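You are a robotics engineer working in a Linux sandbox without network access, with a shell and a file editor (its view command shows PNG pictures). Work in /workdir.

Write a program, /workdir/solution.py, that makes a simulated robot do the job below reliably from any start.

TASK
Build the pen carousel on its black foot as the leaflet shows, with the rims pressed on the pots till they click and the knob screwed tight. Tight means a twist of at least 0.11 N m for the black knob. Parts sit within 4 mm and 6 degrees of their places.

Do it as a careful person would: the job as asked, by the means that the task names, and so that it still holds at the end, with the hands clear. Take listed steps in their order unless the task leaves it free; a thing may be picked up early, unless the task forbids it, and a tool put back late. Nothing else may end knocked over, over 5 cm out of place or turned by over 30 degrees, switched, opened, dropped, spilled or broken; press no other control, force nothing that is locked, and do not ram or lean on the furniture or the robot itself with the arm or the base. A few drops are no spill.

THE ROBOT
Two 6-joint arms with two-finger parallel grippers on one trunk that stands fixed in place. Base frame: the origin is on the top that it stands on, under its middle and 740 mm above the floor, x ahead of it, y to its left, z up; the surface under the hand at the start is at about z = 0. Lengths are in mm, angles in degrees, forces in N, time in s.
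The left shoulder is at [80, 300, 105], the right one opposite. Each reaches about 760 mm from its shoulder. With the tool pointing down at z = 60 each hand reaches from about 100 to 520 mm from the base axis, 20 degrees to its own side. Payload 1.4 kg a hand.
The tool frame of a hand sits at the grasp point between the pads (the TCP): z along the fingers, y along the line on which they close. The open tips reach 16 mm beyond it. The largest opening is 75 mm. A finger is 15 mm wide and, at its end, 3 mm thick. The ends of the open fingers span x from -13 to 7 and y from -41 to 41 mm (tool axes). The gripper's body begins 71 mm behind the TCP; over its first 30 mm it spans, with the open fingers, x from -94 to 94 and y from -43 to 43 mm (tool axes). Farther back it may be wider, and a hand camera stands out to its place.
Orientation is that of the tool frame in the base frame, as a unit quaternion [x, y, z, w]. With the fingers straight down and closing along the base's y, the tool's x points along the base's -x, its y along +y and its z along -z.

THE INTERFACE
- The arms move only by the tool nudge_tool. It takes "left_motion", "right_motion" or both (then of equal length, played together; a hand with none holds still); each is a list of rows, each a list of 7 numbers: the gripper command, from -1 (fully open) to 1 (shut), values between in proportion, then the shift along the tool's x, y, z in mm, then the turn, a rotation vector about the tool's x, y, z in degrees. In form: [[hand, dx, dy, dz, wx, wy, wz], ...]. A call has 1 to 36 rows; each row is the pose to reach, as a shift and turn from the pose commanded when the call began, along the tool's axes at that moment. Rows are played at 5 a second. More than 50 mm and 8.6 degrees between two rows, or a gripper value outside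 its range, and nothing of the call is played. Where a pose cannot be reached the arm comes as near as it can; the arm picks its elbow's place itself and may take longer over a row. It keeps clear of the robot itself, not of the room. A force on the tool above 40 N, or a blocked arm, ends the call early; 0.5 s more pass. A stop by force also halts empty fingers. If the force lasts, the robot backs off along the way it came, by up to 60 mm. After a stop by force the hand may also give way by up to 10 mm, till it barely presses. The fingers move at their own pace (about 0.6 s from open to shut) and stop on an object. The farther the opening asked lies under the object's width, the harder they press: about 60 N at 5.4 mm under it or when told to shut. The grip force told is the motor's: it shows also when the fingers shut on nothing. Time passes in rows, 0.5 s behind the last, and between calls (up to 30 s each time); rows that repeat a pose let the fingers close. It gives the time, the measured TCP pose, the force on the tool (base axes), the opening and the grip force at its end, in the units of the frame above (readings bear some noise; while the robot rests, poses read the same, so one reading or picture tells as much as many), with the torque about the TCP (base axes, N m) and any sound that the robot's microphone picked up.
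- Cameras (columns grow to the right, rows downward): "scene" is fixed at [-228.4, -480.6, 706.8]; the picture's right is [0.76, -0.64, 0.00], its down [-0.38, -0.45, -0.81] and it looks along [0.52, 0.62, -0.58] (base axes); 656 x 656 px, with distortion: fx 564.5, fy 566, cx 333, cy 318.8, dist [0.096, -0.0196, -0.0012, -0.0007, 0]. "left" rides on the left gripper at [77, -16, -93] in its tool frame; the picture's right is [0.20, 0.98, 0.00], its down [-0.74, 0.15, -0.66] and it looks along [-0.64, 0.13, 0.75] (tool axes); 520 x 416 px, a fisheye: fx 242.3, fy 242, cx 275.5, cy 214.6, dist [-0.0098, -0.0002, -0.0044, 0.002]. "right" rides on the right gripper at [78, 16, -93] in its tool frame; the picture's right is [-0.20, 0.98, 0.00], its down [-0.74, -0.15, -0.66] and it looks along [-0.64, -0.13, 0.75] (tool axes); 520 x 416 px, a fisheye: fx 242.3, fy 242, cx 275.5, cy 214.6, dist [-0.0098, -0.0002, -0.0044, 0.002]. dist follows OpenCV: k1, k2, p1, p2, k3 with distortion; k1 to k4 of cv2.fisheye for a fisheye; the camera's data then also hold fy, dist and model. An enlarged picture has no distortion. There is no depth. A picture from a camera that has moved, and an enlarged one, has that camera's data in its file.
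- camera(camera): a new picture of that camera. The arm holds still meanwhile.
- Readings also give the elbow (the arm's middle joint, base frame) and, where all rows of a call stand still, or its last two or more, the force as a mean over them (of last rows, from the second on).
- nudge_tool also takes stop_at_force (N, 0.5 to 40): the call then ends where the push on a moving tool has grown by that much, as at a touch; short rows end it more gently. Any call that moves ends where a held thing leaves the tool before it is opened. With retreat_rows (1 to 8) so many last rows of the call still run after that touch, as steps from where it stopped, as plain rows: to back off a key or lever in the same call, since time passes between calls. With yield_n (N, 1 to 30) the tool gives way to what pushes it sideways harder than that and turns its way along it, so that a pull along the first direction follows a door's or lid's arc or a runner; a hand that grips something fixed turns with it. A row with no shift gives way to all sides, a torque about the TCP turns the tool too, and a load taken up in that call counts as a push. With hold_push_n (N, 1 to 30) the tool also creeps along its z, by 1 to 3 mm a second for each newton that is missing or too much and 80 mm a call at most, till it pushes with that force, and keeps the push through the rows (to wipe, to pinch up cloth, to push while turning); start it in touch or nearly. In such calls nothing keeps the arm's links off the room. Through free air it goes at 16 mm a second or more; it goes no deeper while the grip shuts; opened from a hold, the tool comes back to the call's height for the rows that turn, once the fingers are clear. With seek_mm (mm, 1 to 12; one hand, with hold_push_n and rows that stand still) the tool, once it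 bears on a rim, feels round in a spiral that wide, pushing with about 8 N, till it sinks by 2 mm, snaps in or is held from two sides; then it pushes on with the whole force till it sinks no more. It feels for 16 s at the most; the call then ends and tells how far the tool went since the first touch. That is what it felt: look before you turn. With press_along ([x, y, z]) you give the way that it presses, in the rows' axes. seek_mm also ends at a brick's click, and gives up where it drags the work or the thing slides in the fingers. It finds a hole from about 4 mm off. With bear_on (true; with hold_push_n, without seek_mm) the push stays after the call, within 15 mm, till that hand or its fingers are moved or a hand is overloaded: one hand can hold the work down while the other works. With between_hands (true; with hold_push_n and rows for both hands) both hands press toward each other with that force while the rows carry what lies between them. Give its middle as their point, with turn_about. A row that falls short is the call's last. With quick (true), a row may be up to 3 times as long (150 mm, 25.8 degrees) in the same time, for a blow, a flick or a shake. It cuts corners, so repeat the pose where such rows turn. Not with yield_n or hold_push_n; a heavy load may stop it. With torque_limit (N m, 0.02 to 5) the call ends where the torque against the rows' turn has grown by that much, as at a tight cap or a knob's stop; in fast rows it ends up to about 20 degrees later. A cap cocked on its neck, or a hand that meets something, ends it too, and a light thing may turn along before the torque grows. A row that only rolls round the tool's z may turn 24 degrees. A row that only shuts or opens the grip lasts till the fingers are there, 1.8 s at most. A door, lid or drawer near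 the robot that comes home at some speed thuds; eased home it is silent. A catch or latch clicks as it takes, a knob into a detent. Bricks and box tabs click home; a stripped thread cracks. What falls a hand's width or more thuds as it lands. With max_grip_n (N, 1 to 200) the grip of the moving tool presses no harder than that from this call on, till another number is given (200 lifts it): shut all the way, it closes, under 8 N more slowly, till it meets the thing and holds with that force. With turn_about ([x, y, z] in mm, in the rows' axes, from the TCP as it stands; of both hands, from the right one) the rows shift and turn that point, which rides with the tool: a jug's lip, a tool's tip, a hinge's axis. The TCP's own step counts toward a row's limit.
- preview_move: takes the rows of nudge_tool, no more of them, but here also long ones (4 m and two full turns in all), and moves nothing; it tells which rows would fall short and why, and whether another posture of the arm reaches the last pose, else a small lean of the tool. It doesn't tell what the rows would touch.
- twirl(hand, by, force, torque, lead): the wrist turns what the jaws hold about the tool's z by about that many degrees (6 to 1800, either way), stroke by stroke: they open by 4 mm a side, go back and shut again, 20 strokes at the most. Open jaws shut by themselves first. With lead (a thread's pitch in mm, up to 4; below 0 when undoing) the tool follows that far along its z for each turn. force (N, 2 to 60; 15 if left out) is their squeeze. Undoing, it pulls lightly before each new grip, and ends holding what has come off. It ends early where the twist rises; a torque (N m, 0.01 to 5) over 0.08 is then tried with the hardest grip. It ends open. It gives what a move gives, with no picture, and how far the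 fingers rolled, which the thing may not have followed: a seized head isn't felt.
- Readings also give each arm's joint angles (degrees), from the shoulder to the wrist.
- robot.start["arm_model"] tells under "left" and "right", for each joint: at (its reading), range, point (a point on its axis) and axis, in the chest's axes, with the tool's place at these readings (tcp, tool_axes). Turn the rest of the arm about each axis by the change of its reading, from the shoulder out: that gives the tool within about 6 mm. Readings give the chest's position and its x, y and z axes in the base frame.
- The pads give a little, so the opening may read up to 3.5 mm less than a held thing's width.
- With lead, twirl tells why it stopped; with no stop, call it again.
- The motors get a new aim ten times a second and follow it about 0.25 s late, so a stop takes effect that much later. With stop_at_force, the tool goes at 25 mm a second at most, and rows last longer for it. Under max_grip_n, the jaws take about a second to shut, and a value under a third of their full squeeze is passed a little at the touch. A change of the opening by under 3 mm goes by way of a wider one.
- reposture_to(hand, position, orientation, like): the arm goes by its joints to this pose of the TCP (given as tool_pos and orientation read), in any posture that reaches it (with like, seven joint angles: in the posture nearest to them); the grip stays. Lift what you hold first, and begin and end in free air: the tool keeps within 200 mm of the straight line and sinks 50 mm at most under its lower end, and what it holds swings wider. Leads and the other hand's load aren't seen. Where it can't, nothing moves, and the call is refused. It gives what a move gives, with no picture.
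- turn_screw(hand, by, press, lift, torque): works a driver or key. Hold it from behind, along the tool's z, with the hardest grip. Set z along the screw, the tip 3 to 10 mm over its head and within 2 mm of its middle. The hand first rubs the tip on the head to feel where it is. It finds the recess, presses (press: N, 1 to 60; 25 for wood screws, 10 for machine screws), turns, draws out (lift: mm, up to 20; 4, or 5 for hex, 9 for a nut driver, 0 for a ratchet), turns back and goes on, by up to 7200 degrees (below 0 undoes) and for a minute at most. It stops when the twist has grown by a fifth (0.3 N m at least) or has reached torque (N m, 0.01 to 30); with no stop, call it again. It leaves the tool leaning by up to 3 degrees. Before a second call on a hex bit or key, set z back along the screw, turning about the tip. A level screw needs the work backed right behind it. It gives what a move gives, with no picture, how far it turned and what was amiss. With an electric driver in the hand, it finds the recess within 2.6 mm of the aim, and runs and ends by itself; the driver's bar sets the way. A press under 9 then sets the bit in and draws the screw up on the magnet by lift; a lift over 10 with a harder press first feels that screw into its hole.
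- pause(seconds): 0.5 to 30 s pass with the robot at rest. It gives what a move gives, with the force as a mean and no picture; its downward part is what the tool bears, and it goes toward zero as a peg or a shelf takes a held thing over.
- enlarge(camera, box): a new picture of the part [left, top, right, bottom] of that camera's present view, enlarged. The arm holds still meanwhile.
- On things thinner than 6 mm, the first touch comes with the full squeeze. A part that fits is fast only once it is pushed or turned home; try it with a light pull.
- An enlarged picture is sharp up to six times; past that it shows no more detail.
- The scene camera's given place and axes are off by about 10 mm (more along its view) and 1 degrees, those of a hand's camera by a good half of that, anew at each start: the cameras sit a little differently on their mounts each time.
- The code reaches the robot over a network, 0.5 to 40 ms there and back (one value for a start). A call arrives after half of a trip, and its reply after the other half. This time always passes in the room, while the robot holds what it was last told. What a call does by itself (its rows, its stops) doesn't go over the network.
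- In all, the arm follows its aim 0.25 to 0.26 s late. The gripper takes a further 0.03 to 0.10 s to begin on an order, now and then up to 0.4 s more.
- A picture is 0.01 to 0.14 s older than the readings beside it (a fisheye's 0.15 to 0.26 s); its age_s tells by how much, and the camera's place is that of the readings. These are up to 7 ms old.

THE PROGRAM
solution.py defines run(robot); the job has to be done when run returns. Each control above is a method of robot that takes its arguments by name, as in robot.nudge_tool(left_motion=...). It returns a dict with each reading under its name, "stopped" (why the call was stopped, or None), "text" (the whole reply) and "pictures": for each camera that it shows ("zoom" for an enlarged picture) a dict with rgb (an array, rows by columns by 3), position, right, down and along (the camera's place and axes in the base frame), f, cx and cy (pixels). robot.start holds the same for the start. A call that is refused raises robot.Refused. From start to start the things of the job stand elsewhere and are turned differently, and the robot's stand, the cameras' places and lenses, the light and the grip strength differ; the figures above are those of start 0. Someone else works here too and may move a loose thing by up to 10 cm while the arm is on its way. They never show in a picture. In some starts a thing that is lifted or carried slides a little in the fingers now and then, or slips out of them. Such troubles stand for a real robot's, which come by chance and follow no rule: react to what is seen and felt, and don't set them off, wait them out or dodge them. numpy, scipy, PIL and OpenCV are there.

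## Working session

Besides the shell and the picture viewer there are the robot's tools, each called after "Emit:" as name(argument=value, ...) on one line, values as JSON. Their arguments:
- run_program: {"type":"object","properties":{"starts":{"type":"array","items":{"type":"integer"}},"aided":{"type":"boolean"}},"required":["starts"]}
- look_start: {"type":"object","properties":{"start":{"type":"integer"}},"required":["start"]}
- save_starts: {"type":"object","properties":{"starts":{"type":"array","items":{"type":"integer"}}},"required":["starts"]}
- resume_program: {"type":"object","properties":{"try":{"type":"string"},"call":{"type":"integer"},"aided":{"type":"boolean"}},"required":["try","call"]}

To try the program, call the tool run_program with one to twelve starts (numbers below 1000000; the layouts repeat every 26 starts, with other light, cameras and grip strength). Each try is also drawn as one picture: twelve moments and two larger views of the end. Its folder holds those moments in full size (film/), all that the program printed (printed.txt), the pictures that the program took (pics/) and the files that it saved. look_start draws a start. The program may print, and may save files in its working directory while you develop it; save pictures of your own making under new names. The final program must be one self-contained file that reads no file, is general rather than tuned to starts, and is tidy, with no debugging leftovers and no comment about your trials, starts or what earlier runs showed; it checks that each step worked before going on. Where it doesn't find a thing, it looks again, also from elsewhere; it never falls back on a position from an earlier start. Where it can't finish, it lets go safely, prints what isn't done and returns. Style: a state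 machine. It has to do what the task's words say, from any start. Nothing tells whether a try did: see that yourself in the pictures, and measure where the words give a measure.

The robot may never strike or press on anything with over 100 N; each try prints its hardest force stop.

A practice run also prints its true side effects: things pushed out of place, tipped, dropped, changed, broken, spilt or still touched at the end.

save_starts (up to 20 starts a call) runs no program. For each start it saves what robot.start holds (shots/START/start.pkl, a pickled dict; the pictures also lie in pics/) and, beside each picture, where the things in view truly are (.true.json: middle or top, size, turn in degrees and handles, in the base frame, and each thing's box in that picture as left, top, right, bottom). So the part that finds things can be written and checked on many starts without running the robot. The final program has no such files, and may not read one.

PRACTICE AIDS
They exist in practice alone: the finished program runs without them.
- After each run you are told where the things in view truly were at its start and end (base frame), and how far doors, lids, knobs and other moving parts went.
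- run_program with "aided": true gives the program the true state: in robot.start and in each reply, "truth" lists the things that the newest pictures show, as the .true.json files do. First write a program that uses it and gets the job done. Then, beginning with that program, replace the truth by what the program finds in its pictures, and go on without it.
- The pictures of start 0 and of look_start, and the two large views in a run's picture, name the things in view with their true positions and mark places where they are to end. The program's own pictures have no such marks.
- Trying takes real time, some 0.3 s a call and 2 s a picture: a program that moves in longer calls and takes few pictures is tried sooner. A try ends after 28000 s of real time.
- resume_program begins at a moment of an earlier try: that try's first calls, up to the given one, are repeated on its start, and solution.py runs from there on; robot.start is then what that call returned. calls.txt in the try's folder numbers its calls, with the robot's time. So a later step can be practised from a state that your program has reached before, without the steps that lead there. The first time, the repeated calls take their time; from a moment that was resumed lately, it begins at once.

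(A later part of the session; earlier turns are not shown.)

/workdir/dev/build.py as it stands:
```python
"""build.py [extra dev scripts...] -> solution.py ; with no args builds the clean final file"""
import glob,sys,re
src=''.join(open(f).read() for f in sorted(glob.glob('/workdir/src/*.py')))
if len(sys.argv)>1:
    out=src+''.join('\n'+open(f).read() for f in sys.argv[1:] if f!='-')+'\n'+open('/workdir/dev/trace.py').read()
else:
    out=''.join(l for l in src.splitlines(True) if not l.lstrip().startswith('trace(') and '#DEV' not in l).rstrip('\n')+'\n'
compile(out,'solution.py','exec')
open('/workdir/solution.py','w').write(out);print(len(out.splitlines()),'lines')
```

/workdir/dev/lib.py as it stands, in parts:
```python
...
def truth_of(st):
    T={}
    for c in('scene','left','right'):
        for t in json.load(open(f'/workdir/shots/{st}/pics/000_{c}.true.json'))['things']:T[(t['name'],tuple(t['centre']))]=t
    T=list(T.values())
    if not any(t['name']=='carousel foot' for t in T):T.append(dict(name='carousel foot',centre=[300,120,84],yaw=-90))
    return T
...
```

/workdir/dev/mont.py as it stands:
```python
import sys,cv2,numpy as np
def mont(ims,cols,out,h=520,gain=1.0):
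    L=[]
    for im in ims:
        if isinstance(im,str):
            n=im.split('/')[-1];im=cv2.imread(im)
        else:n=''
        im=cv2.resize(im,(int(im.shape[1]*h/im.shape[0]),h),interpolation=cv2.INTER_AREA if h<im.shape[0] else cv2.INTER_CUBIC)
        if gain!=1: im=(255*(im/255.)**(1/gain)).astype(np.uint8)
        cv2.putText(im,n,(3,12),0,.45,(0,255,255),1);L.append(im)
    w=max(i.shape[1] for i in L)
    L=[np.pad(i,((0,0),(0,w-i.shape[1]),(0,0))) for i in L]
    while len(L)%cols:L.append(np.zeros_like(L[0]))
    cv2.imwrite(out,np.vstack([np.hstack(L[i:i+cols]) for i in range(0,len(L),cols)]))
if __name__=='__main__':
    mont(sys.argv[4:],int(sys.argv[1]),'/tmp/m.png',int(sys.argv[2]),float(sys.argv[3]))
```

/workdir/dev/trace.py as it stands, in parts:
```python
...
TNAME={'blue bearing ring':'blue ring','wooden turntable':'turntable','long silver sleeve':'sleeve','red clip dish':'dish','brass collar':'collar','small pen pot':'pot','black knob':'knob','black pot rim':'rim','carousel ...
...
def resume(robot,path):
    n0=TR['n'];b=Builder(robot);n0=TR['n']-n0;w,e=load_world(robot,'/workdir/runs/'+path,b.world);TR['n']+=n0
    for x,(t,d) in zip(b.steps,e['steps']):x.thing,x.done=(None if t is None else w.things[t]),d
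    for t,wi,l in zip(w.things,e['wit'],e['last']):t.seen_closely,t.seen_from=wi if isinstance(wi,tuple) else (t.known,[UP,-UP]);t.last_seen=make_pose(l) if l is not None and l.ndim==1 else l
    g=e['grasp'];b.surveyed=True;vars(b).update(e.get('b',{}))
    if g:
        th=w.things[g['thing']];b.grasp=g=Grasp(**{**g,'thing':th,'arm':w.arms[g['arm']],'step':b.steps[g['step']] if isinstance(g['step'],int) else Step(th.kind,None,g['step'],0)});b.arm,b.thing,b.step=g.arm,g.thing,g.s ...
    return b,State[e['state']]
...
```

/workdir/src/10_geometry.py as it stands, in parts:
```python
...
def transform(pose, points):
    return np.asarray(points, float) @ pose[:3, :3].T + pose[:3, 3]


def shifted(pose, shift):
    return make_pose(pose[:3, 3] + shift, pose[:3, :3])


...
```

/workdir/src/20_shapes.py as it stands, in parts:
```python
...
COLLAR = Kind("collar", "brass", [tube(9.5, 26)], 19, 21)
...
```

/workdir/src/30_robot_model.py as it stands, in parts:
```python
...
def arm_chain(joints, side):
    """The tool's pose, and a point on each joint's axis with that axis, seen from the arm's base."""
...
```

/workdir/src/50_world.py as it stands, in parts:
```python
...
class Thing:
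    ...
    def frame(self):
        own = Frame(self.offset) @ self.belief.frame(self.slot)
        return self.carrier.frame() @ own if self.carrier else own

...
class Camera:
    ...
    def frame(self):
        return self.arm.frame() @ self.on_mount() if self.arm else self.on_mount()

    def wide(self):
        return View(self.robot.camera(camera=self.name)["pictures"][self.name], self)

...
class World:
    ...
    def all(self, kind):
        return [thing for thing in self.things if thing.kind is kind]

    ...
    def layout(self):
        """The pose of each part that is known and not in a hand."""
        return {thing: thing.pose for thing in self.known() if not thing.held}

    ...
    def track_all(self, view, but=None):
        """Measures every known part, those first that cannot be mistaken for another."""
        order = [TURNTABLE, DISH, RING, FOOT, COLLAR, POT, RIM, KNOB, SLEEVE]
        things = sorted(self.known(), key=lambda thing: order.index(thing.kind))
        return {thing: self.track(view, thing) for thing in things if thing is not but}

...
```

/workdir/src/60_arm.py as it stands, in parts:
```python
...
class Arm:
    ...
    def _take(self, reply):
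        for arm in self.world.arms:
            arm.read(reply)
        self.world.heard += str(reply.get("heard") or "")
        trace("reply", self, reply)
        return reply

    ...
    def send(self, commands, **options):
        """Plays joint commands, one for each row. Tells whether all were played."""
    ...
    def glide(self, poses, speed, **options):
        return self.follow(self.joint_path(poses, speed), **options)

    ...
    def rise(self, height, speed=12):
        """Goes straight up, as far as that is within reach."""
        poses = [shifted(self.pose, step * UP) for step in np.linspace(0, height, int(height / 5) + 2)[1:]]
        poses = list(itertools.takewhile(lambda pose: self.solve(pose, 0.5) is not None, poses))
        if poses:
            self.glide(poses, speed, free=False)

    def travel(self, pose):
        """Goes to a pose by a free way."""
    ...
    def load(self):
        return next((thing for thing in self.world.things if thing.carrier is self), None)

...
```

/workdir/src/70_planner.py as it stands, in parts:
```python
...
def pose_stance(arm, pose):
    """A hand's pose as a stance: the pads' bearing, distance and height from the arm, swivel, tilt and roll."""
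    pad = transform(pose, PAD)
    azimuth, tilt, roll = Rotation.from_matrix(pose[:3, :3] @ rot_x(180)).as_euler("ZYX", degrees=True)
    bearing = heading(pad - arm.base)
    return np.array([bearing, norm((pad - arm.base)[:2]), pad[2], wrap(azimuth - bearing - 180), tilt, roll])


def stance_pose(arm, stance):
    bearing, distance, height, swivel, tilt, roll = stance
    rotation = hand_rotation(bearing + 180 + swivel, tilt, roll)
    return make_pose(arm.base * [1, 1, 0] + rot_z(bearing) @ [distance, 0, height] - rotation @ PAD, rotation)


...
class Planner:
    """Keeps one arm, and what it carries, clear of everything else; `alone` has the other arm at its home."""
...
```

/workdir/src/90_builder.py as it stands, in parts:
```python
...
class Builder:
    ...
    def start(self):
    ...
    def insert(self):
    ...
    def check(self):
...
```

```bash
cd /workdir && python3 - <<'E'
import json,sys
sys.path.insert(0,'dev')
from lib import *
for s in (15,41,67,93,20,21,22,23,24,25):
    T=truth_of(s)
    print(s,[(TNAME[t['name']],int(t['centre'][0]),int(t['centre'][1])) for t in T if t['name'] in TNAME], [t['centre'][:2] for t in T if t['name']=='leaflet'])
E
tail -5 runs/026_start15/printed.txt; ls runs/026_start15/film
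```

```text
15 [('blue ring', 411, 173), ('turntable', 285, 409), ('sleeve', 420, 87), ('dish', 398, 267), ('pot', 125, 176), ('pot', 243, 118), ('pot', 122, -20), ('knob', 152, 330), ('rim', 40, 107), ('rim', 140, 66), ('rim', 443, -33), ('foot', 250, 220)] [[569.0, 240.0], [581.0, -345.0]]
41 [('blue ring', 411, 173), ('turntable', 285, 409), ('sleeve', 420, 87), ('dish', 398, 267), ('pot', 125, 176), ('pot', 243, 118), ('pot', 122, -20), ('knob', 152, 330), ('rim', 40, 107), ('rim', 140, 66), ('rim', 443, -33), ('foot', 250, 220)] [[569.0, 240.0], [581.0, -345.0]]
67 [('blue ring', 411, 173), ('turntable', 285, 409), ('sleeve', 420, 87), ('dish', 398, 267), ('pot', 125, 176), ('pot', 243, 118), ('pot', 122, -20), ('knob', 152, 330), ('rim', 40, 107), ('rim', 140, 66), ('rim', 443, -33), ('foot', 250, 220)] [[569.0, 240.0], [581.0, -345.0]]
93 [('blue ring', 411, 173), ('turntable', 285, 409), ('sleeve', 420, 87), ('dish', 398, 267), ('collar', 147, 384), ('pot', 125, 176), ('pot', 243, 118), ('pot', 122, -20), ('knob', 152, 330), ('rim', 40, 107), ('rim', 140, 66), ('rim', 443, -33), ('foot', 300, 120)] [[569.0, 240.0], [581.0, -345.0]]
20 [('blue ring', 431, 180), ('turntable', 648, 406), ('sleeve', 411, 324), ('dish', 538, 175), ('collar', 391, 254), ('pot', 485, 502), ('pot', 285, 352), ('pot', 484, 112), ('knob', 359, 191), ('rim', 282, 214), ('rim', 403, 409), ('rim', 421, -18), ('foot', 509, 297)] [[343.0, -336.0]]
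21 [('blue ring', 441, 410), ('turntable', 568, 514), ('sleeve', 692, 248), ('dish', 717, 342), ('collar', 407, 219), ('pot', 386, 365), ('pot', 405, 87), ('pot', 435, 11), ('knob', 344, 198), ('rim', 261, 453), ('rim', 234, 196), ('rim', 515, 134), ('foot', 509, 297)] [[343.0, -336.0]]
22 [('blue ring', 446, 293), ('turntable', 222, 438), ('sleeve', 211, 154), ('dish', 459, 85), ('collar', 443, 352), ('pot', 288, 80), ('pot', 70, 136), ('pot', 507, -55), ('knob', 138, 255), ('rim', 177, -13), ('rim', 391, -1), ('rim', 373, 96), ('foot', 300, 220)] []
23 [('blue ring', 339, 299), ('turntable', 615, 478), ('sleeve', 728, 430), ('dish', 600, 231), ('collar', 407, -9), ('pot', 280, 385), ('pot', 361, 444), ('pot', 463, 172), ('knob', 545, 163), ('rim', 384, 234), ('rim', 372, 121), ('rim', 458, 66), ('foot', 300, 120)] [[351.0, -335.0]]
24 [('blue ring', 453, 318), ('turntable', 310, 320), ('sleeve', 103, 169), ('dish', 194, 161), ('collar', 406, 39), ('pot', 460, 149), ('pot', 132, 66), ('pot', 540, -123), ('knob', 205, 13), ('rim', 248, -57), ('rim', 325, -72), ('rim', 412, -74), ('foot', 300, 120)] []
25 [('blue ring', 292, 340), ('turntable', 581, 500), ('sleeve', 670, 285), ('dish', 553, 186), ('collar', 441, 392), ('pot', 382, 146), ('pot', 447, 203), ('pot', 485, 106), ('knob', 391, 447), ('rim', 332, 222), ('rim', 226, 266), ('rim', 454, -55), ('foot', 509, 297)] [[343.0, -336.0]]
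Not done: the collar isn't fitted.
Not done: the knob isn't fitted.
real 2368 cpu 457 calls 2327 t 1306.0

00_0s.png
01_726s.png
02_899s.png
03_991s.png
04_1077s.png
05_1124s.png
06_1154s.png
07_1196s.png
08_1235s.png
09_1267s.png
10_1289s.png
11_1307s.png
```

```bash
cd /workdir && cat dev/plan0.py dev/x8.py dev/trace.py dev/seg.sh dev/tr.sh; cat runs/030_start62/printed.txt | cut -c1-220 | head -60
```

```text
"""offline: start glide, homes, survey stances, and the whole plan on true layouts"""
exec(open('/workdir/dev/lib.py').read())
trace=lambda *a:0
def goto(w,a,pose,load=None,op=75):
    legs=Planner(w,a,op,w.layout(),load=load).way(pose)
    j=a.solve(pose,-20);a.joints=j;return legs is not None
for st in map(int,sys.argv[1:]):
    w=true_world(st);t0=time.time();out=[]
    f=Fake(st)
    for a in w.arms:
        keep=a.joints;a.read(f.start);start=pose_stance(a,a.pose)
        raised=start+[0,-30,max(0,160-start[2]),0,10,0];S=[start,raised,np.r_[raised[:2],HOME[2:]],HOME]
        P=Planner(w,a,75,w.layout());g=[P.check(p)[0] for x,y in zip(S,S[1:]) for p in stance_line(a,x,y)]
        a.joints=keep;mid=np.mean([t.position for t in w.known()],0);looks=[]
        for turn,d,h,sw,ti in((8,175,245,0,35),(-12,200,215,20,22)):
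            looks.append([int(P.check(stance_pose(a,[heading(mid-a.base)+turn*a.side,d+fa,h,sw*a.side,ti,0]))[0]) for fa in(0,40,80,120)])
        out.append(f"{a.name} glide {min(x for x in g if x>-90):.0f} home {pose_stance(a,a.home)[0]:.0f}/{P.check(a.home)[0]:.0f} {looks}")
    print(st,w.foot.position[:2],w.sides);out=[]
    steps=leaflet(w.foot);w.foot.built_in=True;n=0
    for a in w.arms:a.joints=a.solve(a.home)
    while not all(s.done for s in steps):
        t1=time.time()
        try:g=next_grasp(w,steps,n<8)
        finally:pass
        if g.cost==math.inf:out.append('!!none');break
        a,t,s=g.arm,g.thing,g.step;o=w.other(a);ok=goto(w,o,o.home) if norm(o.miss(o.home))>20 else True
        P0=t.pose;pick=hand_pose(t.position+t.kind.grip_height*UP,g.pick_azimuth,g.tilt)
        ok1=goto(w,a,pick_pose(t.kind,t.pose,g.pick_azimuth,g.tilt,32),op=min(75,t.kind.opening));a.joints=a.solve(pick);t.put(inverse(a.pose)@t.pose,0,a);a.joints=a.solve(pick_pose(t.kind,P0,g.pick_azimuth,g.tilt,32))
        seat=s.target(w.layout());place=hand_pose(seat+(t.kind.grip_height+s.depth+HOVER)*UP,g.place_azimuth,g.tilt)
        ok2=goto(w,a,place,t,t.kind.width);R=t.pose[:3,:3]
        if s.support:t.put(make_pose(s.seat,s.support.pose[:3,:3].T@R),0,s.support)
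        else:t.put(make_pose(seat,R),0);n+=1
        s.thing,s.done,t.built_in=t,True,s.support is not None
        out.append(f"{'' if s.support else 'ASIDE-'}{t.kind.name[-4:]}:{a.name[0]}{g.tilt}{'~%d'%g.sweep if g.sweep else ''}/{g.pick_cost:.1f}/{g.cost:.1f}{'' if ok and ok1 and ok2 else '!!way%d%d%d'%(ok,ok1,ok2)}"+(f"({time.time()-t1:.0f}s)" if time.time()-t1>8 else ''))
    print('   ',*out,f'{time.time()-t0:.0f}s',flush=True)
def run(robot):
    b,_=resume(robot,'026_start62/ck87.pkl');w=b.world;a=w.arms[0];a.asked_opening=35;col=w.all(COLLAR)[0]
    a.travel(stance_pose(a,[6,630,110,-6,53,0]));w.track_all(a.camera.wide())
    a.travel(stance_pose(a,[6,675,75,-6,53,0]))
    def look():
        v=a.camera.wide();m=v.colour_map('brass')[:150,200:360]>.6;n,lab,st,cen=cv2.connectedComponentsWithStats(m.astype(np.uint8));i=1+st[1:,4].argmax()
        p=transform(inverse(a.camera.frame().pose),col.middle);return (cen[i]+[200,0]-v.lens.project(p))*norm(p)/242
    c0=a.command.copy()
    for d in (0,-1.4,-2.1,-3.5,-2.8,0,.7,1.4,2.8,1.4,.7,0):
        c=c0.copy();c[1]+=d;a.send(np.linspace(a.command,c,5)[1:]);print('J',d,a.joints[1:4],pose_stance(a,a.pose)[[1,2,4]],look(),end=' ')
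        a._take(robot.pause(seconds=1));print('later',a.joints[1:4],pose_stance(a,a.pose)[[1,2,4]],look())
import pickle,time,os,sys
np.set_printoptions(precision=2,suppress=True,linewidth=220)
TR=dict(n=0,pics={},recs=[],truth={},quiet=False,t=0)
def trace(what,*a):
    if what=='track':
        w,view,thing,frame,seen,m,found=a
        if seen>0:
            print(f"      [{getattr(view,'n',0)}] {view.camera.name}{'' if view.lens.dist is not None else '+'} {thing.kind.name} seen {seen:.2f}",'none' if m is None else f"sup {m.support:.2f} col {m.colour:.2f} sur {m.surprise:.1f} tw {np.round(m.twist,1)}",'' if found else 'MISS')
            try:
                hid=w.screen(view.camera,thing);cp=view.camera.frame().pose;out=[]
                for P in([frame.pose]+([frame.pose@twist_pose(m.twist)] if m else [])):
                    o=thing.kind.outline(inverse(P)[:3,3],max(4*norm(P[:3,3])/view.lens.focal[0],.5));o=o.only(~hid(transform(cp@P,o.points))&view.lens.shows(transform(P,o.points)));out.append(view.lens.project(transform(P,o.points)).astype(np.float32))
                TR['recs'].append(dict(n=getattr(view,'n',0),cam=view.camera.name,kind=thing.kind.name,px=out,found=found,pose=P,prior=frame.pose,spread=w.belief.spread(frame),campose=cp,cast=view.camera.cast,outline=(o.points.astype(np.float32),o.tangents.astype(np.float32),o.outward.astype(np.float32),o.curve),held=isinstance(thing.carrier,Arm),sup=m and m.support))
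            except Exception as e:print('trace err',e)
    elif what=='fingers':print('   fingers',a[0].name,a[1] and (round(a[1].support,2),a[1].twist))
    elif what=='reply':
        arm,r=a;TR['t']=r.get('t',0)
        ex=[l for l in r['text'].split('\n') if not l.startswith(('left_','right_','chest','t:')) and 'joints allow' not in l]
        if ex or r['stopped']:print('   !! call',TR['n'],r['stopped'],ex)
    elif what=='truth':vs_truth(*a)
    elif what=='STATE':
        print(f"#{TR['n']} t={TR['t']:.0f} STATE",a[0]);b=a[1]
        if a[0] in('PLAN','TIGHTEN','PRESS','RECOVER'):
            w=b.world;ti=lambda t:t and w.things.index(t);g=b.grasp
            save_world(w,dict(state=a[0],b={k:v for k,v in vars(b).items() if isinstance(v,(int,float,bool,np.ndarray,np.bool_))},steps=[(ti(x.thing),x.done) for x in b.steps],wit=[(t.seen_closely,t.seen_from) for t in w.things],last=[t.last_seen for t in w.things],
              grasp=g and g.arm and {**vars(g),'thing':ti(g.thing),'arm':w.arms.index(g.arm),'step':([i for i,x in enumerate(b.steps) if x is g.step] or [g.step.seat])[0]}))
    elif what=='settle':print('     settle',a[0],a[1],a[2])
    else:print(f"  #{TR['n']} t={TR['t']:.0f}",what,*a)
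class Spy:
    def __init__(s,r):
        s.r=r;s.start=r.start;s.Refused=r.Refused;s.log=[('start',{},s.slim(r.start))];s.note(r.start)
    def slim(s,r):return {**r,'pictures':{k:{a:b for a,b in v.items() if a!='rgb'} for k,v in r.get('pictures',{}).items()}}
    def note(s,r):
        if r.get('truth') and r.get('pictures'):TR['truth']=r['truth']
    def __getattr__(s,k):
        f=getattr(s.r,k)
        def g(**kw):
            TR['n']+=1
            try:r=f(**kw)
            except s.Refused as e:print('   !! refused',k,e);s.log.append((k,kw,str(e)));raise
            for v in r.get('pictures',{}).values():TR['pics'][TR['n']]=cv2.imencode('.jpg',v['rgb'][...,::-1],[cv2.IMWRITE_JPEG_QUALITY,97,cv2.IMWRITE_JPEG_SAMPLING_FACTOR,cv2.IMWRITE_JPEG_SAMPLING_FACTOR_444])[1]
            s.log.append((k,kw,s.slim(r)));s.note(r);return r
        return g
_vi=View.__init__
def _vi2(self,*a):_vi(self,*a);self.n=TR['n']
View.__init__=_vi2
TNAME={'blue bearing ring':'blue ring','wooden turntable':'turntable','long silver sleeve':'sleeve','red clip dish':'dish','brass collar':'collar','small pen pot':'pot','black knob':'knob','black pot rim':'rim','carousel foot':'foot'}
def vs_truth(w,things=None):
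    for t in things or w.known():
        c=transform(t.pose,UP*t.kind.height/2);T=[x for x in TR['truth'] if TNAME.get(x['name'])==t.kind.name]
        if T:
            x=min(T,key=lambda x:norm(x['centre']-c));print('      truth',t.kind.name,*map(int,x['centre']),'tilt',x['tilt'],'yaw',int(x['yaw']),'z',*map(int,x['foot_top_z']),'err',*np.round(c-x['centre'],1),'lean',round(lean(t.pose),1),{k:v for k,v in x.items() if k not in('name','centre','size','yaw','tilt','foot_top_z','box')} or '')
def save_world(w,extra=None):
    idx=lambda c:None if c is None else ('a',w.arms.index(c)) if c in w.arms else ('t',w.things.index(c))
    cams=[w.scene]+[a.camera for a in w.arms]
    pickle.dump(dict(mean=w.belief.mean,cov=w.belief.cov,posts=w.posts,sides=w.sides,extra=extra,
        arms=[{k:v for k,v in vars(a).items() if isinstance(v,(np.ndarray,float,int,bool))} for a in w.arms],
        cams=[(c.mount,c.cast) for c in cams],things=[(t.offset,idx(t.carrier),t.built_in) for t in w.things]),open(f"ck{TR['n']}.pkl",'wb'))
def load_world(robot,path,w=None):
    D=pickle.load(open(path,'rb'));TR['n']=int(path.split('ck')[-1][:-4]);w=w or World(robot);w.belief.mean,w.belief.cov,w.posts=D['mean'],D['cov'],D['posts'];w.sides=D.get('sides',np.array([-425.,520]))
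    for a,d in zip(w.arms,D['arms']):vars(a).update(d)
    for c,d in zip([w.scene]+[a.camera for a in w.arms],D['cams']):c.mount,c.cast=d
    for t,(o,c,b) in zip(w.things,D['things']):t.offset,t.built_in=o,b;t.carrier=c and (w.arms if c[0]=='a' else w.things)[c[1]]
    w.draw_fence();return w,D['extra']
def resume(robot,path):
    n0=TR['n'];b=Builder(robot);n0=TR['n']-n0;w,e=load_world(robot,'/workdir/runs/'+path,b.world);TR['n']+=n0
    for x,(t,d) in zip(b.steps,e['steps']):x.thing,x.done=(None if t is None else w.things[t]),d
    for t,wi,l in zip(w.things,e['wit'],e['last']):t.seen_closely,t.seen_from=wi if isinstance(wi,tuple) else (t.known,[UP,-UP]);t.last_seen=make_pose(l) if l is not None and l.ndim==1 else l
    g=e['grasp'];b.surveyed=True;vars(b).update(e.get('b',{}))
    if g:
        th=w.things[g['thing']];b.grasp=g=Grasp(**{**g,'thing':th,'arm':w.arms[g['arm']],'step':b.steps[g['step']] if isinstance(g['step'],int) else Step(th.kind,None,g['step'],0)});b.arm,b.thing,b.step=g.arm,g.thing,g.step
    return b,State[e['state']]
if 'run' in globals():
    _run=run
    def run(robot):
        spy=Spy(robot);t0=time.time();real=sys.stdout;sys.stdout=open('trace.txt','w',buffering=1)
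        try:_run(spy)
        except Exception:
            import traceback;traceback.print_exc(file=sys.stdout)
        finally:
            pickle.dump(dict(log=spy.log,recs=TR['recs'],pics=TR['pics']),open('log.pkl','wb'));print('real',round(time.time()-t0),'cpu',round(time.process_time()),'calls',TR['n'],'t',TR['t'])
            sys.stdout.close();sys.stdout=real;print(''.join(open('trace.txt').readlines()[-3:])[-400:])
#!/bin/bash
# seg.sh run start from to [keep-kinds regex] : trace between calls
awk -v a=$3 -v b=$4 -v k="${5:-NONE}" '{if(match($0,/^ *(#|\[)[0-9]+/)){s=substr($0,RSTART,RLENGTH);gsub(/[^0-9]/,"",s);n=s+0}} n>=a&&n<=b{if($0~/ seen /&&$0!~k)next;print}' /workdir/runs/$1_start$2/trace.txt | sed -E 's/  */ /g; s/\[ /[/g; s/ t=[0-9]+//; s/([0-9]\.[0-9]{2})[0-9]+/\1/g' | cut -c1-${6:-150}
#!/bin/bash
# tr.sh run start [regex] [width] : condensed trace
grep -E "${3:-PLAN |Setback|!!|found|dropped|forecast|Error|Not |^real}" /workdir/runs/$1_start$2/trace.txt | sed 's/  */ /g; s/\[ /[/g' | cut -c1-${4:-150}
J 0.7 [64.63 30.91 36.1 ] [673.21  66.25  52.12] [-0.75  2.41] later [64.62 31.11 36.11] [672.65  64.86  51.92] [-0.54  0.76]
J 0 [64.7 30.9 36.2] [672.83  65.16  51.95] [-0.69  1.01] later [64.69 30.9  36.21] [672.85  65.36  51.96] [-0.74  0.95]
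real 38 cpu 4 calls 142 t 178.7
```

```bash
cd /workdir && grep -h "^J" runs/030_start62/trace.txt | cut -c1-200; grep -v " seen " runs/029_start62/trace.txt | cut -c1-200 | head -70; (time python3 dev/plan0.py 20 21 22) 2>&1 | cut -c1-700 & python3 dev/plan0.py 23 24 25 2>&1 | cut -c1-700; wait
```

```text
J 0 [64.49 30.19 36.09] [675.24  73.24  53.  ] [0.32 1.04] later [64.44 30.3  36.07] [675.06  73.07  52.96] [0.31 0.96]
J -1.4 [65.75 27.02 37.49] [677.84  77.74  53.51] [-0.84  6.46] later [65.7  27.62 37.43] [676.61  74.11  53.02] [-0.29  2.3 ]
J -2.1 [65.57 28.18 37.39] [675.43  71.56  52.62] [-0.56  2.89] later [65.48 28.3  37.31] [675.46  71.99  52.68] [-0.57  2.86]
J -3.5 [63.77 27.   37.42] [678.63 101.32  55.59] [-1.04  5.13] later [63.9 27.2 37.5] [677.96  98.09  55.18] [-1.08  3.43]
J -2.8 [64.17 26.89 37.9 ] [677.33  95.92  54.82] [-0.54  0.87] later [63.93 27.11 37.59] [677.87  98.1   55.15] [-0.6   3.32]
J 0 [62.98 29.81 36.53] [675.31  92.23  54.45] [-0.77  1.64] later [62.97 29.89 36.5 ] [675.24  91.91  54.41] [-0.89  1.53]
J 0.7 [63.07 29.83 36.6 ] [675.03  90.82  54.27] [-0.21  0.6 ] later [63.23 29.81 36.59] [675.05  89.23  54.14] [-0.46  1.17]
J 1.4 [64.04 29.53 36.81] [674.75  81.2   53.39] [-0.37  0.78] later [64.08 29.51 36.83] [674.73  80.84  53.35] [-0.44  1.15]
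J 2.8 [65.36 29.28 37.  ] [674.03  67.07  52.12] [-0.59 -0.2 ] later [65.39 29.29 37.  ] [674.    66.68  52.08] [-0.83  0.39]
J 1.4 [66.48 27.28 38.08] [674.84  65.58  51.93] [-1.37  1.87] later [66.49 27.31 38.02] [674.95  65.48  51.95] [-1.25  1.91]
J 0.7 [64.63 30.91 36.1 ] [673.21  66.25  52.12] [-0.75  2.41] later [64.62 31.11 36.11] [672.65  64.86  51.92] [-0.54  0.76]
J 0 [64.7 30.9 36.2] [672.83  65.16  51.95] [-0.69  1.01] later [64.69 30.9  36.21] [672.85  65.36  51.96] [-0.74  0.95]
  #89 t=0 travel left [  6. 675.  75.  -6.  53.  -0.] [8, 28, 26, 9]
dist 675 load [ 0.   13.1   5.97  1.24  0.03 -0.  ] leads [[-0.5634554206320518, -1.9717573413310006, -1.5685734212718858, -0.9802366855384179, -0.7837638499553634, -0.6954048405736], [0.4530716503566
J 1 0 [64.42 29.37 36.54] [ 0.19 -0.03 -0.03] [2.3 0.9 0.4]
J 1 -0.7 [64.56 29.52 36.59] [-0.65 -0.18 -0.08] [ 0.1 -0.7  0.7]
J 1 -1.4 [65.08 28.4  37.12] [-1.87  0.94 -0.6 ] [ 0.7 -0.9 -0.3]
J 1 -2.1 [65.48 27.08 37.59] [-2.97  2.26 -1.07] [2.  0.1 0.5]
J 1 -2.8 [64.59 28.2  36.81] [-2.78  1.15 -0.29] [3.6 1.2 0.3]
J 1 -3.5 [64.59 27.32 37.64] [-3.48  2.02 -1.13] [ 2.7  0.6 -1.6]
J 1 -2.8 [62.98 30.6  36.01] [-1.17 -1.25  0.51] [1.6 0.7 0.5]
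J 1 -2.1 [63.18 30.2  36.22] [-0.67 -0.86  0.3 ] [ 1.4 -0.3 -0.8]
J 1 -1.4 [63.17 29.78 36.19] [ 0.04 -0.43  0.33] [1.6 0.6 0. ]
J 1 -0.7 [63.48 29.2  36.51] [0.43 0.15 0.  ] [1.8 0.5 1.7]
J 1 0 [63.1 30.3 36.1] [ 1.51 -0.96  0.42] [-0.2  1.   0.7]
J 1 0.7 [62.68 31.3  35.71] [ 2.62 -1.95  0.81] [ 0.8 -0.3  0.8]
J 1 1.4 [64.9  28.68 37.27] [ 1.11  0.66 -0.76] [-2.3  0.1  0.4]
J 1 2.1 [64.98 28.7  37.01] [ 1.73  0.65 -0.49] [-0.9 -0.1  1.1]
J 1 2.8 [65.63 29.01 36.9 ] [ 1.78  0.33 -0.38] [-0.4 -0.1  0.8]
J 1 2.1 [65.71 29.32 36.92] [ 1.    0.02 -0.41] [-1.6 -0.3  0.8]
J 1 1.4 [66.15 28.48 37.3 ] [-0.14  0.87 -0.79] [-0.1  0.1  1.3]
J 1 0.7 [65.18 31.39 36.01] [ 0.13 -2.05  0.51] [-2.  -0.5 -0.5]
J 1 0 [65.14 31.2  35.97] [-0.53 -1.85  0.54] [-0.9  0.9 -1.7]
real 21 cpu 3 calls 112 t 169.0
23 [300. 120.] [-425.  573.]
    ASIDE-rim:l15/2.8/3.1 ring:l30/0.0/2.1 able:l35/0.0/1.6 pot:l20/0.0/0.4 pot:l30/0.0/0.5 pot:l30/0.0/0.3 rim:l15/0.5/0.8 rim:l20/0.1/0.7 rim:l10/0.0/0.4 eeve:l53/0.0/3.5 dish:l30/0.1/1.4 llar:l30/0.1/0.8 knob:l30~50/0.0/1.0 40s
24 [300. 120.] [-425.  425.]
    ASIDE-dish:l30/0.6/1.3 ring:l35/0.6/2.6 able:l35/0.0/1.5 pot:l20/0.1/0.6 pot:l20/0.0/0.3 pot:r40/0.1/0.6 rim:l10/0.0/0.3 rim:l10/0.0/0.2 rim:r15/0.0/0.4 eeve:r53/0.0/3.4 dish:l20/0.0/1.2 llar:r30/0.0/0.8 knob:l30~50/0.3/1.4 38s
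25 [509. 297.] [-425.  595.]
    ASIDE-dish:l30/0.2/0.7 ring:l30/0.0/2.1 ASIDE-pot:l30/0.0/0.2 able:l35/0.0/1.5 pot:l25/0.0/1.3 pot:l30/0.0/0.6 pot:l30/0.0/0.3 rim:l25/0.0/0.7 rim:l25/0.2/1.2 rim:l25/0.0/0.7 eeve:l48/2.8/7.1!!way100 dish:l25/0.0/1.3 llar:l40/1.7/2.7 knob:l35~50/0.0/1.2 37s
20 [509. 297.] [-425.  597.]
    ring:l35/0.0/2.1 ASIDE-eeve:l30/0.0/0.3 able:l35/0.0/1.5 pot:l25/0.0/1.3 pot:l40/0.1/1.0 pot:l25/0.0/0.3 rim:l25/0.0/0.7 rim:l25/0.0/1.1 rim:l15/0.0/0.3 eeve:l30/0.0/3.6 dish:l35/2.9/4.3 llar:l40/0.9/1.9 knob:l35~50/0.0/1.2 33s
21 [509. 297.] [-425.  609.]
    ASIDE-ring:l10/0.4/1.2 ASIDE-dish:l48/5.7/12.2 ring:l30/0.0/2.1 able:l35/0.0/1.6 pot:l35/0.0/0.4 pot:l25/0.0/1.2 pot:l35/0.0/0.5 rim:l20/0.0/0.6 rim:l25/0.2/1.1 rim:l25/0.1/0.9 eeve:l53/0.1/4.1 dish:l25/0.0/1.3 llar:l40/0.5/1.5 knob:l35~50/0.0/1.2 38s
22 [300. 220.] [-425.  533.]
    ring:l35/0.1/2.1(11s) able:l35/0.1/1.6(11s) pot:l20/0.0/0.4(10s) pot:l35/0.2/0.8(10s) pot:l40/0.0/0.4(13s) rim:l10/0.0/0.2(13s) rim:l10/0.0/0.4(14s) rim:l10/0.0/0.4(13s) eeve:r53/0.0/4.0(11s) dish:l25/0.0/1.2(12s) llar:l40/0.6/1.5(12s) knob:r48~25/4.5/12.1(13s) 146s

real	3m37.047s
user	3m35.774s
sys	0m0.106s
```

```bash
cd /workdir && cat > dev/x8.py <<'E'
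def run(robot):
    b,_=resume(robot,'026_start62/ck87.pkl');w=b.world;a=w.arms[0];a.asked_opening=35;col=w.all(COLLAR)[0]
    print([ (j['range']) for j in pickle.load(open('/workdir/shots/10/start.pkl','rb'))['arm_model']['left']['joints']] if 0 else '')
    a.travel(stance_pose(a,[6,630,110,-6,53,0]));w.track_all(a.camera.wide())
    a.travel(stance_pose(a,[6,675,85,-6,53,0]))
    def rep(j):
        pose=shifted(arm_chain(j,a.side)[0],a.base)
        r=a._take(robot.reposture_to(hand=a.name,position=pose[:3,3].tolist(),orientation=Rotation.from_matrix(pose[:3,:3]).as_quat().tolist(),like=np.insert(j,2,0).tolist()));a.command=j.copy();return r
    c0=a.command.copy();print('c0',c0)
    for k,ds in((1,(0,-.7,-1.4,-2.1,-2.8,-1.4,0,.7,1.4,2.1,2.8,1.4,0)),(2,(-.7,-1.4,-2.1,-2.8,0,.7,1.4,2.1,0))):
      for d in ds:
        c=c0.copy();c[k]+=d;r=rep(c);print('J',k,d,r['t'],a.joints[1:4]-c0[1:4],pose_stance(a,a.pose)[[1,2,4]],end=' ')
        a.send([a.command]*4);print('still',a.joints[1:4]-c0[1:4],pose_stance(a,a.pose)[[2]])
E
python3 dev/build.py dev/x8.py; python3 - <<'E'
import pickle
m=pickle.load(open('/workdir/shots/10/start.pkl','rb'))['arm_model']
print(str(m['left'])[:1500])
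E
```

```text
2557 lines
{'at': [0.59, 25.72, 0.0, 69.12, 85.68, 89.21, 0.88], 'range': [[-148.0, 173.0], [-88.0, 118.0], [0.0, 0.0], [2.0, 175.0], [-88.0, 88.0], [2.0, 178.0], [-118.0, 118.0]], 'point': [[60.0, 300.0, -40.9], [80.0, 299.8, 0.0], [80.0, 299.8, 0.0], [194.6, 298.6, 237.9], [443.7, 296.1, 277.0], [482.6, 295.7, 202.6], [442.7, 295.6, 167.7]], 'axis': [[0.0, 0.0, -1.0], [0.0102, 0.9999, 0.0], [0.0, 0.0, 0.0], [0.0102, 0.9999, 0.0], [0.0102, 0.9999, 0.0], [0.9999, -0.0102, -0.0091], [0.0093, 0.0136, 0.9999]], 'slides': [False, False, False, False, False, False, False], 'tcp': [397.5, 293.6, 37.1], 'tool_axes': [[-0.9999, -0.0052, 0.0093], [-0.0053, 0.9999, -0.0136], [-0.0093, -0.0136, -0.9999]]}
```

Emit:
resume_program(try="026_start62", call=87)

```text
start 62: the program ran to its end; ended at 141 s after 6 calls; force stops 0; side effects: none; picture: runs/032_start62/film.png
truly, at the start (base frame, mm): blue bearing ring middle [324.0, 382.0, 6.0], turned -121.0 degrees; wooden turntable middle [631.0, 446.0, 19.0], turned -138.0 degrees; long silver sleeve middle [683.0, 326.0, 31.0], turned 9.0 degrees; red clip dish middle [559.0, 185.0, 8.0], turned -138.0 degrees; brass collar middle [737.0, 363.0, 13.0], turned 130.0 degrees; small pen pot middle [394.0, 428.0, 43.0], turned 67.0 degrees; small pen pot middle [334.0, 261.0, 43.0], turned 46.0 degrees; small pen pot middle [400.0, 198.0, 43.0], turned 132.0 degrees; black knob middle [499.0, 80.0, 13.0], turned 127.0 degrees; black pot rim middle [216.0, 334.0, 6.0], turned 123.0 degrees; black pot rim middle [416.0, 60.0, 6.0], turned 47.0 degrees; black pot rim middle [481.0, 155.0, 6.0], turned -143.0 degrees; leaflet middle [343.0, -336.0, 133.0], turned -135.0 degrees; carousel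 foot middle [509.0, 297.0, 84.0], turned -135.0 degrees; white sole plate middle [322.0, -95.0, 9.0], turned -135.0 degrees; grey felt pad middle [296.0, 83.0, 7.0], turned -135.0 degrees
truly, at the end (base frame, mm): blue bearing ring middle [324.0, 382.0, 6.0], turned -121.0 degrees; wooden turntable middle [631.0, 446.0, 19.0], turned -138.0 degrees; long silver sleeve middle [359.0, 125.0, 31.0], turned -52.0 degrees; red clip dish middle [261.0, 272.0, 8.0], turned -139.0 degrees; brass collar middle [737.0, 363.0, 13.0], turned 130.0 degrees; small pen pot middle [394.0, 428.0, 43.0], turned 67.0 degrees; small pen pot middle [334.0, 261.0, 43.0], turned 46.0 degrees; small pen pot middle [400.0, 198.0, 43.0], turned 132.0 degrees; black knob middle [499.0, 80.0, 13.0], turned 127.0 degrees; black pot rim middle [216.0, 334.0, 6.0], turned 123.0 degrees; black pot rim middle [416.0, 60.0, 6.0], turned 47.0 degrees; black pot rim middle [481.0, 155.0, 6.0], turned -143.0 degrees; carousel foot middle [509.0, 297.0, 84.0], turned -135.0 degrees; leaflet middle [343.0, -336.0, 133.0], turned -135.0 degrees; leaflet middle [756.0, 128.0, 133.0], turned -133.0 degrees; white sole plate middle [322.0, -95.0, 9.0], turned -135.0 degrees
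    raise Setback(f"the {self.name} arm has no free way")
<run_path>.Setback: the left arm has no free way
real 12 cpu 4 calls 93 t 141.3
```

```bash
cd /workdir && sed -i 's/\[6,675,85,/[6,675,75,/' dev/x8.py && python3 dev/build.py dev/x8.py
```

```text
2557 lines
```

Emit:
resume_program(try="026_start62", call=87)

```text
start 62: the program ran to its end; ended at 189 s after 51 calls; force stops 0; side effects: none; picture: runs/033_start62/film.png
truly, at the start (base frame, mm): blue bearing ring middle [324.0, 382.0, 6.0], turned -121.0 degrees; wooden turntable middle [631.0, 446.0, 19.0], turned -138.0 degrees; long silver sleeve middle [683.0, 326.0, 31.0], turned 9.0 degrees; red clip dish middle [559.0, 185.0, 8.0], turned -138.0 degrees; brass collar middle [737.0, 363.0, 13.0], turned 130.0 degrees; small pen pot middle [394.0, 428.0, 43.0], turned 67.0 degrees; small pen pot middle [334.0, 261.0, 43.0], turned 46.0 degrees; small pen pot middle [400.0, 198.0, 43.0], turned 132.0 degrees; black knob middle [499.0, 80.0, 13.0], turned 127.0 degrees; black pot rim middle [216.0, 334.0, 6.0], turned 123.0 degrees; black pot rim middle [416.0, 60.0, 6.0], turned 47.0 degrees; black pot rim middle [481.0, 155.0, 6.0], turned -143.0 degrees; leaflet middle [343.0, -336.0, 133.0], turned -135.0 degrees; carousel foot middle [509.0, 297.0, 84.0], turned -135.0 degrees; white sole plate middle [322.0, -95.0, 9.0], turned -135.0 degrees; grey felt pad middle [296.0, 83.0, 7.0], turned -135.0 degrees
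truly, at the end (base frame, mm): blue bearing ring middle [324.0, 382.0, 6.0], turned -121.0 degrees; wooden turntable middle [631.0, 446.0, 19.0], turned -138.0 degrees; long silver sleeve middle [359.0, 125.0, 31.0], turned -52.0 degrees; red clip dish middle [261.0, 272.0, 8.0], turned -139.0 degrees; brass collar middle [737.0, 363.0, 13.0], turned 130.0 degrees; small pen pot middle [394.0, 428.0, 43.0], turned 67.0 degrees; small pen pot middle [334.0, 261.0, 43.0], turned 46.0 degrees; small pen pot middle [400.0, 198.0, 43.0], turned 132.0 degrees; black knob middle [499.0, 80.0, 13.0], turned 127.0 degrees; black pot rim middle [216.0, 334.0, 6.0], turned 123.0 degrees; black pot rim middle [416.0, 60.0, 6.0], turned 47.0 degrees; black pot rim middle [481.0, 155.0, 6.0], turned -143.0 degrees; carousel foot middle [509.0, 297.0, 84.0], turned -135.0 degrees; leaflet middle [756.0, 128.0, 133.0], turned -133.0 degrees; leaflet middle [343.0, -336.0, 133.0], turned -135.0 degrees; white sole plate middle [322.0, -95.0, 9.0], turned -135.0 degrees
J 2 2.1 185.7 [-0.24  1.88 -1.28] [675.32  69.75  52.91] still [-0.53  2.46 -1.52] [69.45]
J 2 0 187.8 [ 0.51  0.24 -0.42] [676.3   70.51  52.94] still [ 0.32  0.63 -0.63] [70.42]
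real 38 cpu 4 calls 138 t 189.1
```

```bash
cd /workdir && grep -v " seen " $(ls -d runs/*_start62 | tail -1)/trace.txt | cut -c1-200 | head -70
```

```text
  #89 t=0 travel left [  6. 630. 110.  -6.  53.  -0.] [8, 28, 28]
  #93 t=141 travel left [  6. 675.  75.  -6.  53.  -0.] [6]
c0 [-6.28 64.66 29.23 36.58 85.1  -2.44]
J 1 0 144.1 [ 1.41 -1.05  0.3 ] [676.69  67.46  52.62] still [ 1.56 -1.44  0.49] [67.91]
J 1 -0.7 146.1 [ 1.85 -1.93  0.8 ] [676.97  67.35  52.57] still [ 1.81 -1.87  0.78] [67.43]
J 1 -1.4 148.2 [ 0.95  0.06 -0.01] [675.16  65.49  52.27] still [ 0.93  0.05 -0.01] [65.78]
J 1 -2.1 150.3 [-0.56  1.49 -0.76] [674.86  74.77  53.11] still [-0.36  0.96 -0.49] [75.59]
J 1 -2.8 152.4 [-0.64 -0.25 -0.02] [676.76  86.33  54.19] still [-0.87  0.16 -0.2 ] [86.52]
J 1 -1.4 154.5 [-1.14  0.7  -0.46] [676.07  86.44  54.18] still [-0.48 -0.56  0.28] [85.84]
J 1 0 156.6 [-0.08 -0.54  0.61] [675.22  80.04  53.29] still [ 0.06 -1.22  0.82] [82.79]
J 1 0.7 158.6 [ 0.73 -1.35  1.49] [673.95  73.98  52.42] still [ 0.09 -1.22  0.86] [82.3]
J 1 1.4 160.7 [-0.3   0.75  0.21] [673.41  74.26  52.61] still [-0.15  0.06  0.39] [77.14]
J 1 2.1 162.8 [0.13 0.47 0.22] [673.86  71.29  52.45] still [0.24 0.45 0.19] [70.37]
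J 1 2.8 164.8 [0.98 0.18 0.41] [673.44  63.09  51.71] still [ 1.11 -0.02  0.44] [62.93]
J 1 1.4 166.9 [0.9  0.35 0.22] [673.67  63.26  51.8 ] still [0.89 0.35 0.22] [63.36]
J 1 0 169.0 [ 1.46 -0.73  0.8 ] [674.17  62.97  51.74] still [ 1.4  -0.83  0.84] [64.26]
J 2 -0.7 171.1 [ 1.97 -1.72  1.41] [674.32  62.5   51.61] still [ 0.27  2.29 -0.98] [59.87]
J 2 -1.4 173.2 [ 0.85  0.26 -0.4 ] [675.97  66.37  52.56] still [ 0.77  0.38 -0.49] [66.6]
J 2 -2.1 175.2 [ 2.95 -4.02  1.82] [678.    66.66  52.51] still [ 1.41 -2.04  0.12] [75.17]
J 2 -2.8 177.3 [ 2.07 -3.43  0.79] [680.45  75.81  53.84] still [ 2.05 -3.44  0.79] [76.01]
J 2 0 179.4 [ 1.25 -1.72  0.02] [679.31  75.08  53.72] still [ 1.25 -1.72  0.03] [75.07]
J 2 0.7 181.5 [ 0.49  0.22 -0.65] [677.11  71.65  53.21] still [ 0.49  0.22 -0.65] [71.65]
J 2 1.4 183.6 [ 0.09  1.15 -1.05] [676.28  70.63  53.08] still [ 0.11  1.12 -1.03] [70.46]
J 2 2.1 185.7 [-0.24  1.88 -1.28] [675.32  69.75  52.91] still [-0.53  2.46 -1.52] [69.45]
J 2 0 187.8 [ 0.51  0.24 -0.42] [676.3   70.51  52.94] still [ 0.32  0.63 -0.63] [70.42]
real 38 cpu 4 calls 138 t 189.1
```

```bash
cd /workdir && cat > dev/x9.py <<'E'
def run(robot):
    b,_=resume(robot,'026_start62/ck87.pkl');w=b.world;a=w.arms[0];a.asked_opening=35
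    P=Planner(w,a,35,w.layout())
    for tilt,roll in((57,0),(62,0),(62,20),(62,-20)):
        best=max((P.check(stance_pose(a,[be,d,52,sw,tilt,roll]))[0]-.01*abs(sw),be,d,sw) for be in range(-40,40,3) for d in range(420,660,20) for sw in(-15,0,15))
        _,be,d,sw=best;print('at',best)
        try:a.travel(stance_pose(a,[be,d,70,sw,tilt,roll]))
        except Setback as e:print(e);continue
        w.track_all(a.camera.wide())
        for z in range(54,14,-4):
            a.glide([stance_pose(a,[be,d,z,sw,tilt,roll])],6,free=False);w.track_all(a.camera.wide())
            s=pose_stance(a,a.pose);low=transform(a.pose,[87,-17,-102])[2]-20
            print('Z',tilt,roll,z,s[[1,2,4,5]],'ball',round(low,1),'eye',a.camera.frame().pose[2,3].round(1),a.force)
            if s[2]>z+9 or s[4]<tilt-3:break
        a.rise(40)
E
python3 dev/build.py dev/x9.py
```

```text
2559 lines
```

Emit:
resume_program(try="026_start62", call=87)

```text
start 62: the program ran to its end; ended at 227 s after 82 calls; force stops 0; side effects: none; picture: runs/034_start62/film.png
truly, at the start (base frame, mm): blue bearing ring middle [324.0, 382.0, 6.0], turned -121.0 degrees; wooden turntable middle [631.0, 446.0, 19.0], turned -138.0 degrees; long silver sleeve middle [683.0, 326.0, 31.0], turned 9.0 degrees; red clip dish middle [559.0, 185.0, 8.0], turned -138.0 degrees; brass collar middle [737.0, 363.0, 13.0], turned 130.0 degrees; small pen pot middle [394.0, 428.0, 43.0], turned 67.0 degrees; small pen pot middle [334.0, 261.0, 43.0], turned 46.0 degrees; small pen pot middle [400.0, 198.0, 43.0], turned 132.0 degrees; black knob middle [499.0, 80.0, 13.0], turned 127.0 degrees; black pot rim middle [216.0, 334.0, 6.0], turned 123.0 degrees; black pot rim middle [416.0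, 60.0, 6.0], turned 47.0 degrees; black pot rim middle [481.0, 155.0, 6.0], turned -143.0 degrees; leaflet middle [343.0, -336.0, 133.0], turned -135.0 degrees; carousel foot middle [509.0, 297.0, 84.0], turned -135.0 degrees; white sole plate middle [322.0, -95.0, 9.0], turned -135.0 degrees; grey felt pad middle [296.0, 83.0, 7.0], turned -135.0 degrees
truly, at the end (base frame, mm): blue bearing ring middle [324.0, 382.0, 6.0], turned -121.0 degrees; wooden turntable middle [631.0, 446.0, 19.0], turned -138.0 degrees; long silver sleeve middle [359.0, 125.0, 31.0], turned -52.0 degrees; red clip dish middle [261.0, 272.0, 8.0], turned -139.0 degrees; brass collar middle [737.0, 363.0, 13.0], turned 130.0 degrees; small pen pot middle [394.0, 428.0, 43.0], turned 67.0 degrees; small pen pot middle [334.0, 261.0, 43.0], turned 46.0 degrees; small pen pot middle [400.0, 198.0, 43.0], turned 132.0 degrees; black knob middle [499.0, 80.0, 13.0], turned 127.0 degrees; black pot rim middle [216.0, 334.0, 6.0], turned 123.0 degrees; black pot rim middle [416.0, 60.0, 6.0], turned 47.0 degrees; black pot rim middle [481.0, 155.0, 6.0], turned -143.0 degrees; leaflet middle [343.0, -336.0, 133.0], turned -135.0 degrees; carousel foot middle [509.0, 297.0, 84.0], turned -135.0 degrees; white sole plate middle [322.0, -95.0, 9.0], turned -135.0 degrees; yellow foam core middle [265.0, -39.0, 7.0], turned -135.0 degrees
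      [168] left collar seen 0.42 sup 0.89 col 1.52 sur 0.7 tw [ 0.2  0.3  0.1 -0.  -0.   0. ] 
Z 62 -20 30 [581.4   40.18  62.15 -20.24] ball -11.3 eye 14.7 [-3.3 -1.8  6.7]
real 79 cpu 10 calls 169 t 227.4
```

```bash
cd /workdir && grep -v " seen " $(ls -d runs/*_start62 | tail -1)/trace.txt | cut -c1-200 | head -70
```

```text
at (np.float64(19.196561942485708), 14, 560, 0)
  #89 t=0 travel left [ 14. 560.  70.   0.  57.  -0.] [8, 28, 18, 6]
Z 57 0 54 [560.07  50.53  56.44   0.21] ball 19.1 eye 44.9 [ 0.6 -0.1 -1.1]
Z 57 0 50 [561.67  51.71  57.26  -0.35] ball 18.2 eye 44.0 [-0.3 -1.3 -0.1]
Z 57 0 46 [560.67  42.8   56.72  -0.1 ] ball 10.7 eye 36.5 [-0.4  0.5 -1.1]
Z 57 0 42 [560.85  42.97  56.76  -0.07] ball 10.7 eye 36.6 [ 0.4 -0.4 -0.7]
Z 57 0 38 [561.53  33.73  56.77  -0.08] ball 1.5 eye 27.3 [-0.6  0.  -0.9]
Z 57 0 34 [560.77  32.67  56.85  -0.09] ball 0.2 eye 26.1 [ 0.5 -0.4 -0.7]
Z 57 0 30 [559.82  25.6   56.94  -0.04] ball -7.1 eye 18.8 [-0.1 -0.4 -0.1]
Z 57 0 26 [559.93  25.77  57.01  -0.03] ball -7.1 eye 18.8 [0.8 0.3 0.4]
Z 57 0 22 [560.82  22.18  57.27  -0.06] ball -11.3 eye 14.5 [-1.2  0.3  2.6]
Z 57 0 18 [560.75  22.05  57.27  -0.07] ball -11.4 eye 14.4 [-1.7  1.1  3.6]
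at (np.float64(6.881426860434203), 20, 600, 0)
  #115 t=164 travel left [ 20. 600.  70.   0.  62.  -0.] [4, 9]
Z 62 0 54 [599.79  48.54  61.5    0.36] ball 4.7 eye 30.3 [-1.   0.5 -0.1]
Z 62 0 50 [600.93  50.11  61.98  -0.28] ball 5.0 eye 30.6 [ 0.5 -0.3 -0.1]
Z 62 0 46 [599.85  42.11  61.91  -0.04] ball -2.8 eye 22.8 [ 0.4 -0.1 -0.5]
Z 62 0 42 [601.98  44.69  62.71  -0.05] ball -2.2 eye 23.4 [ 0.3 -0.2 -0.5]
Z 62 0 38 [597.65  33.4   61.37   0.05] ball -10.2 eye 15.5 [-0.4 -0.7 -0.2]
Z 62 0 34 [599.39  34.33  61.89  -0.28] ball -10.6 eye 15.1 [0.4 0.2 0.4]
Z 62 0 30 [599.9   34.65  62.05  -0.17] ball -10.6 eye 15.1 [-2.2 -0.2  3.8]
Z 62 0 26 [600.08  34.64  62.12  -0.09] ball -10.8 eye 14.9 [-3.5 -1.1  7.1]
Z 62 0 22 [599.95  34.69  62.13  -0.04] ball -10.8 eye 14.9 [-4.1 -1.7  8.5]
at (np.float64(6.4400841391652435), 17, 600, 0)
  #137 t=189 travel left [ 17. 600.  70.   0.  62.  20.] [7]
Z 62 20 54 [600.36  52.75  61.96  19.81] ball 7.3 eye 32.7 [-0.6 -0.1 -0.2]
Z 62 20 50 [599.04  48.67  61.87  19.82] ball 3.5 eye 28.8 [-1.5 -0.3 -1. ]
Z 62 20 46 [600.37  45.72  62.    19.87] ball 0.2 eye 25.5 [ 0.  -0.2  0.4]
Z 62 20 42 [602.15  43.46  62.7   20.36] ball -3.9 eye 21.4 [ 0.7 -0.3  0.4]
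Z 62 20 38 [602.36  43.5   62.81  20.41] ball -4.1 eye 21.2 [ 0.2 -0.4  0.6]
Z 62 20 34 [604.78  43.18  63.96  20.14] ball -7.2 eye 18.1 [-1.3 -0.2  0.3]
at (np.float64(0.9807472786591234), 23, 580, 0)
  #152 t=207 travel left [ 23. 580.  70.   0.  62. -20.] [13]
Z 62 -20 54 [579.01  51.83  62.05 -20.38] ball 0.5 eye 26.5 [-0.1  0.1  0. ]
Z 62 -20 50 [580.51  49.55  61.98 -19.84] ball -1.4 eye 24.6 [-0.9 -1.   0.2]
Z 62 -20 46 [579.97  44.17  62.13 -19.97] ball -7.1 eye 18.9 [-0.7 -0.3 -0.3]
Z 62 -20 42 [580.33  41.29  62.07 -20.06] ball -9.9 eye 16.1 [-0.7  0.2  0.4]
Z 62 -20 38 [581.1   40.11  62.13 -20.1 ] ball -11.2 eye 14.8 [-2.6  0.5  2.9]
Z 62 -20 34 [581.07  40.14  62.13 -20.23] ball -11.3 eye 14.7 [-2.6 -0.8  4. ]
Z 62 -20 30 [581.4   40.18  62.15 -20.24] ball -11.3 eye 14.7 [-3.3 -1.8  6.7]
real 79 cpu 10 calls 169 t 227.4
```

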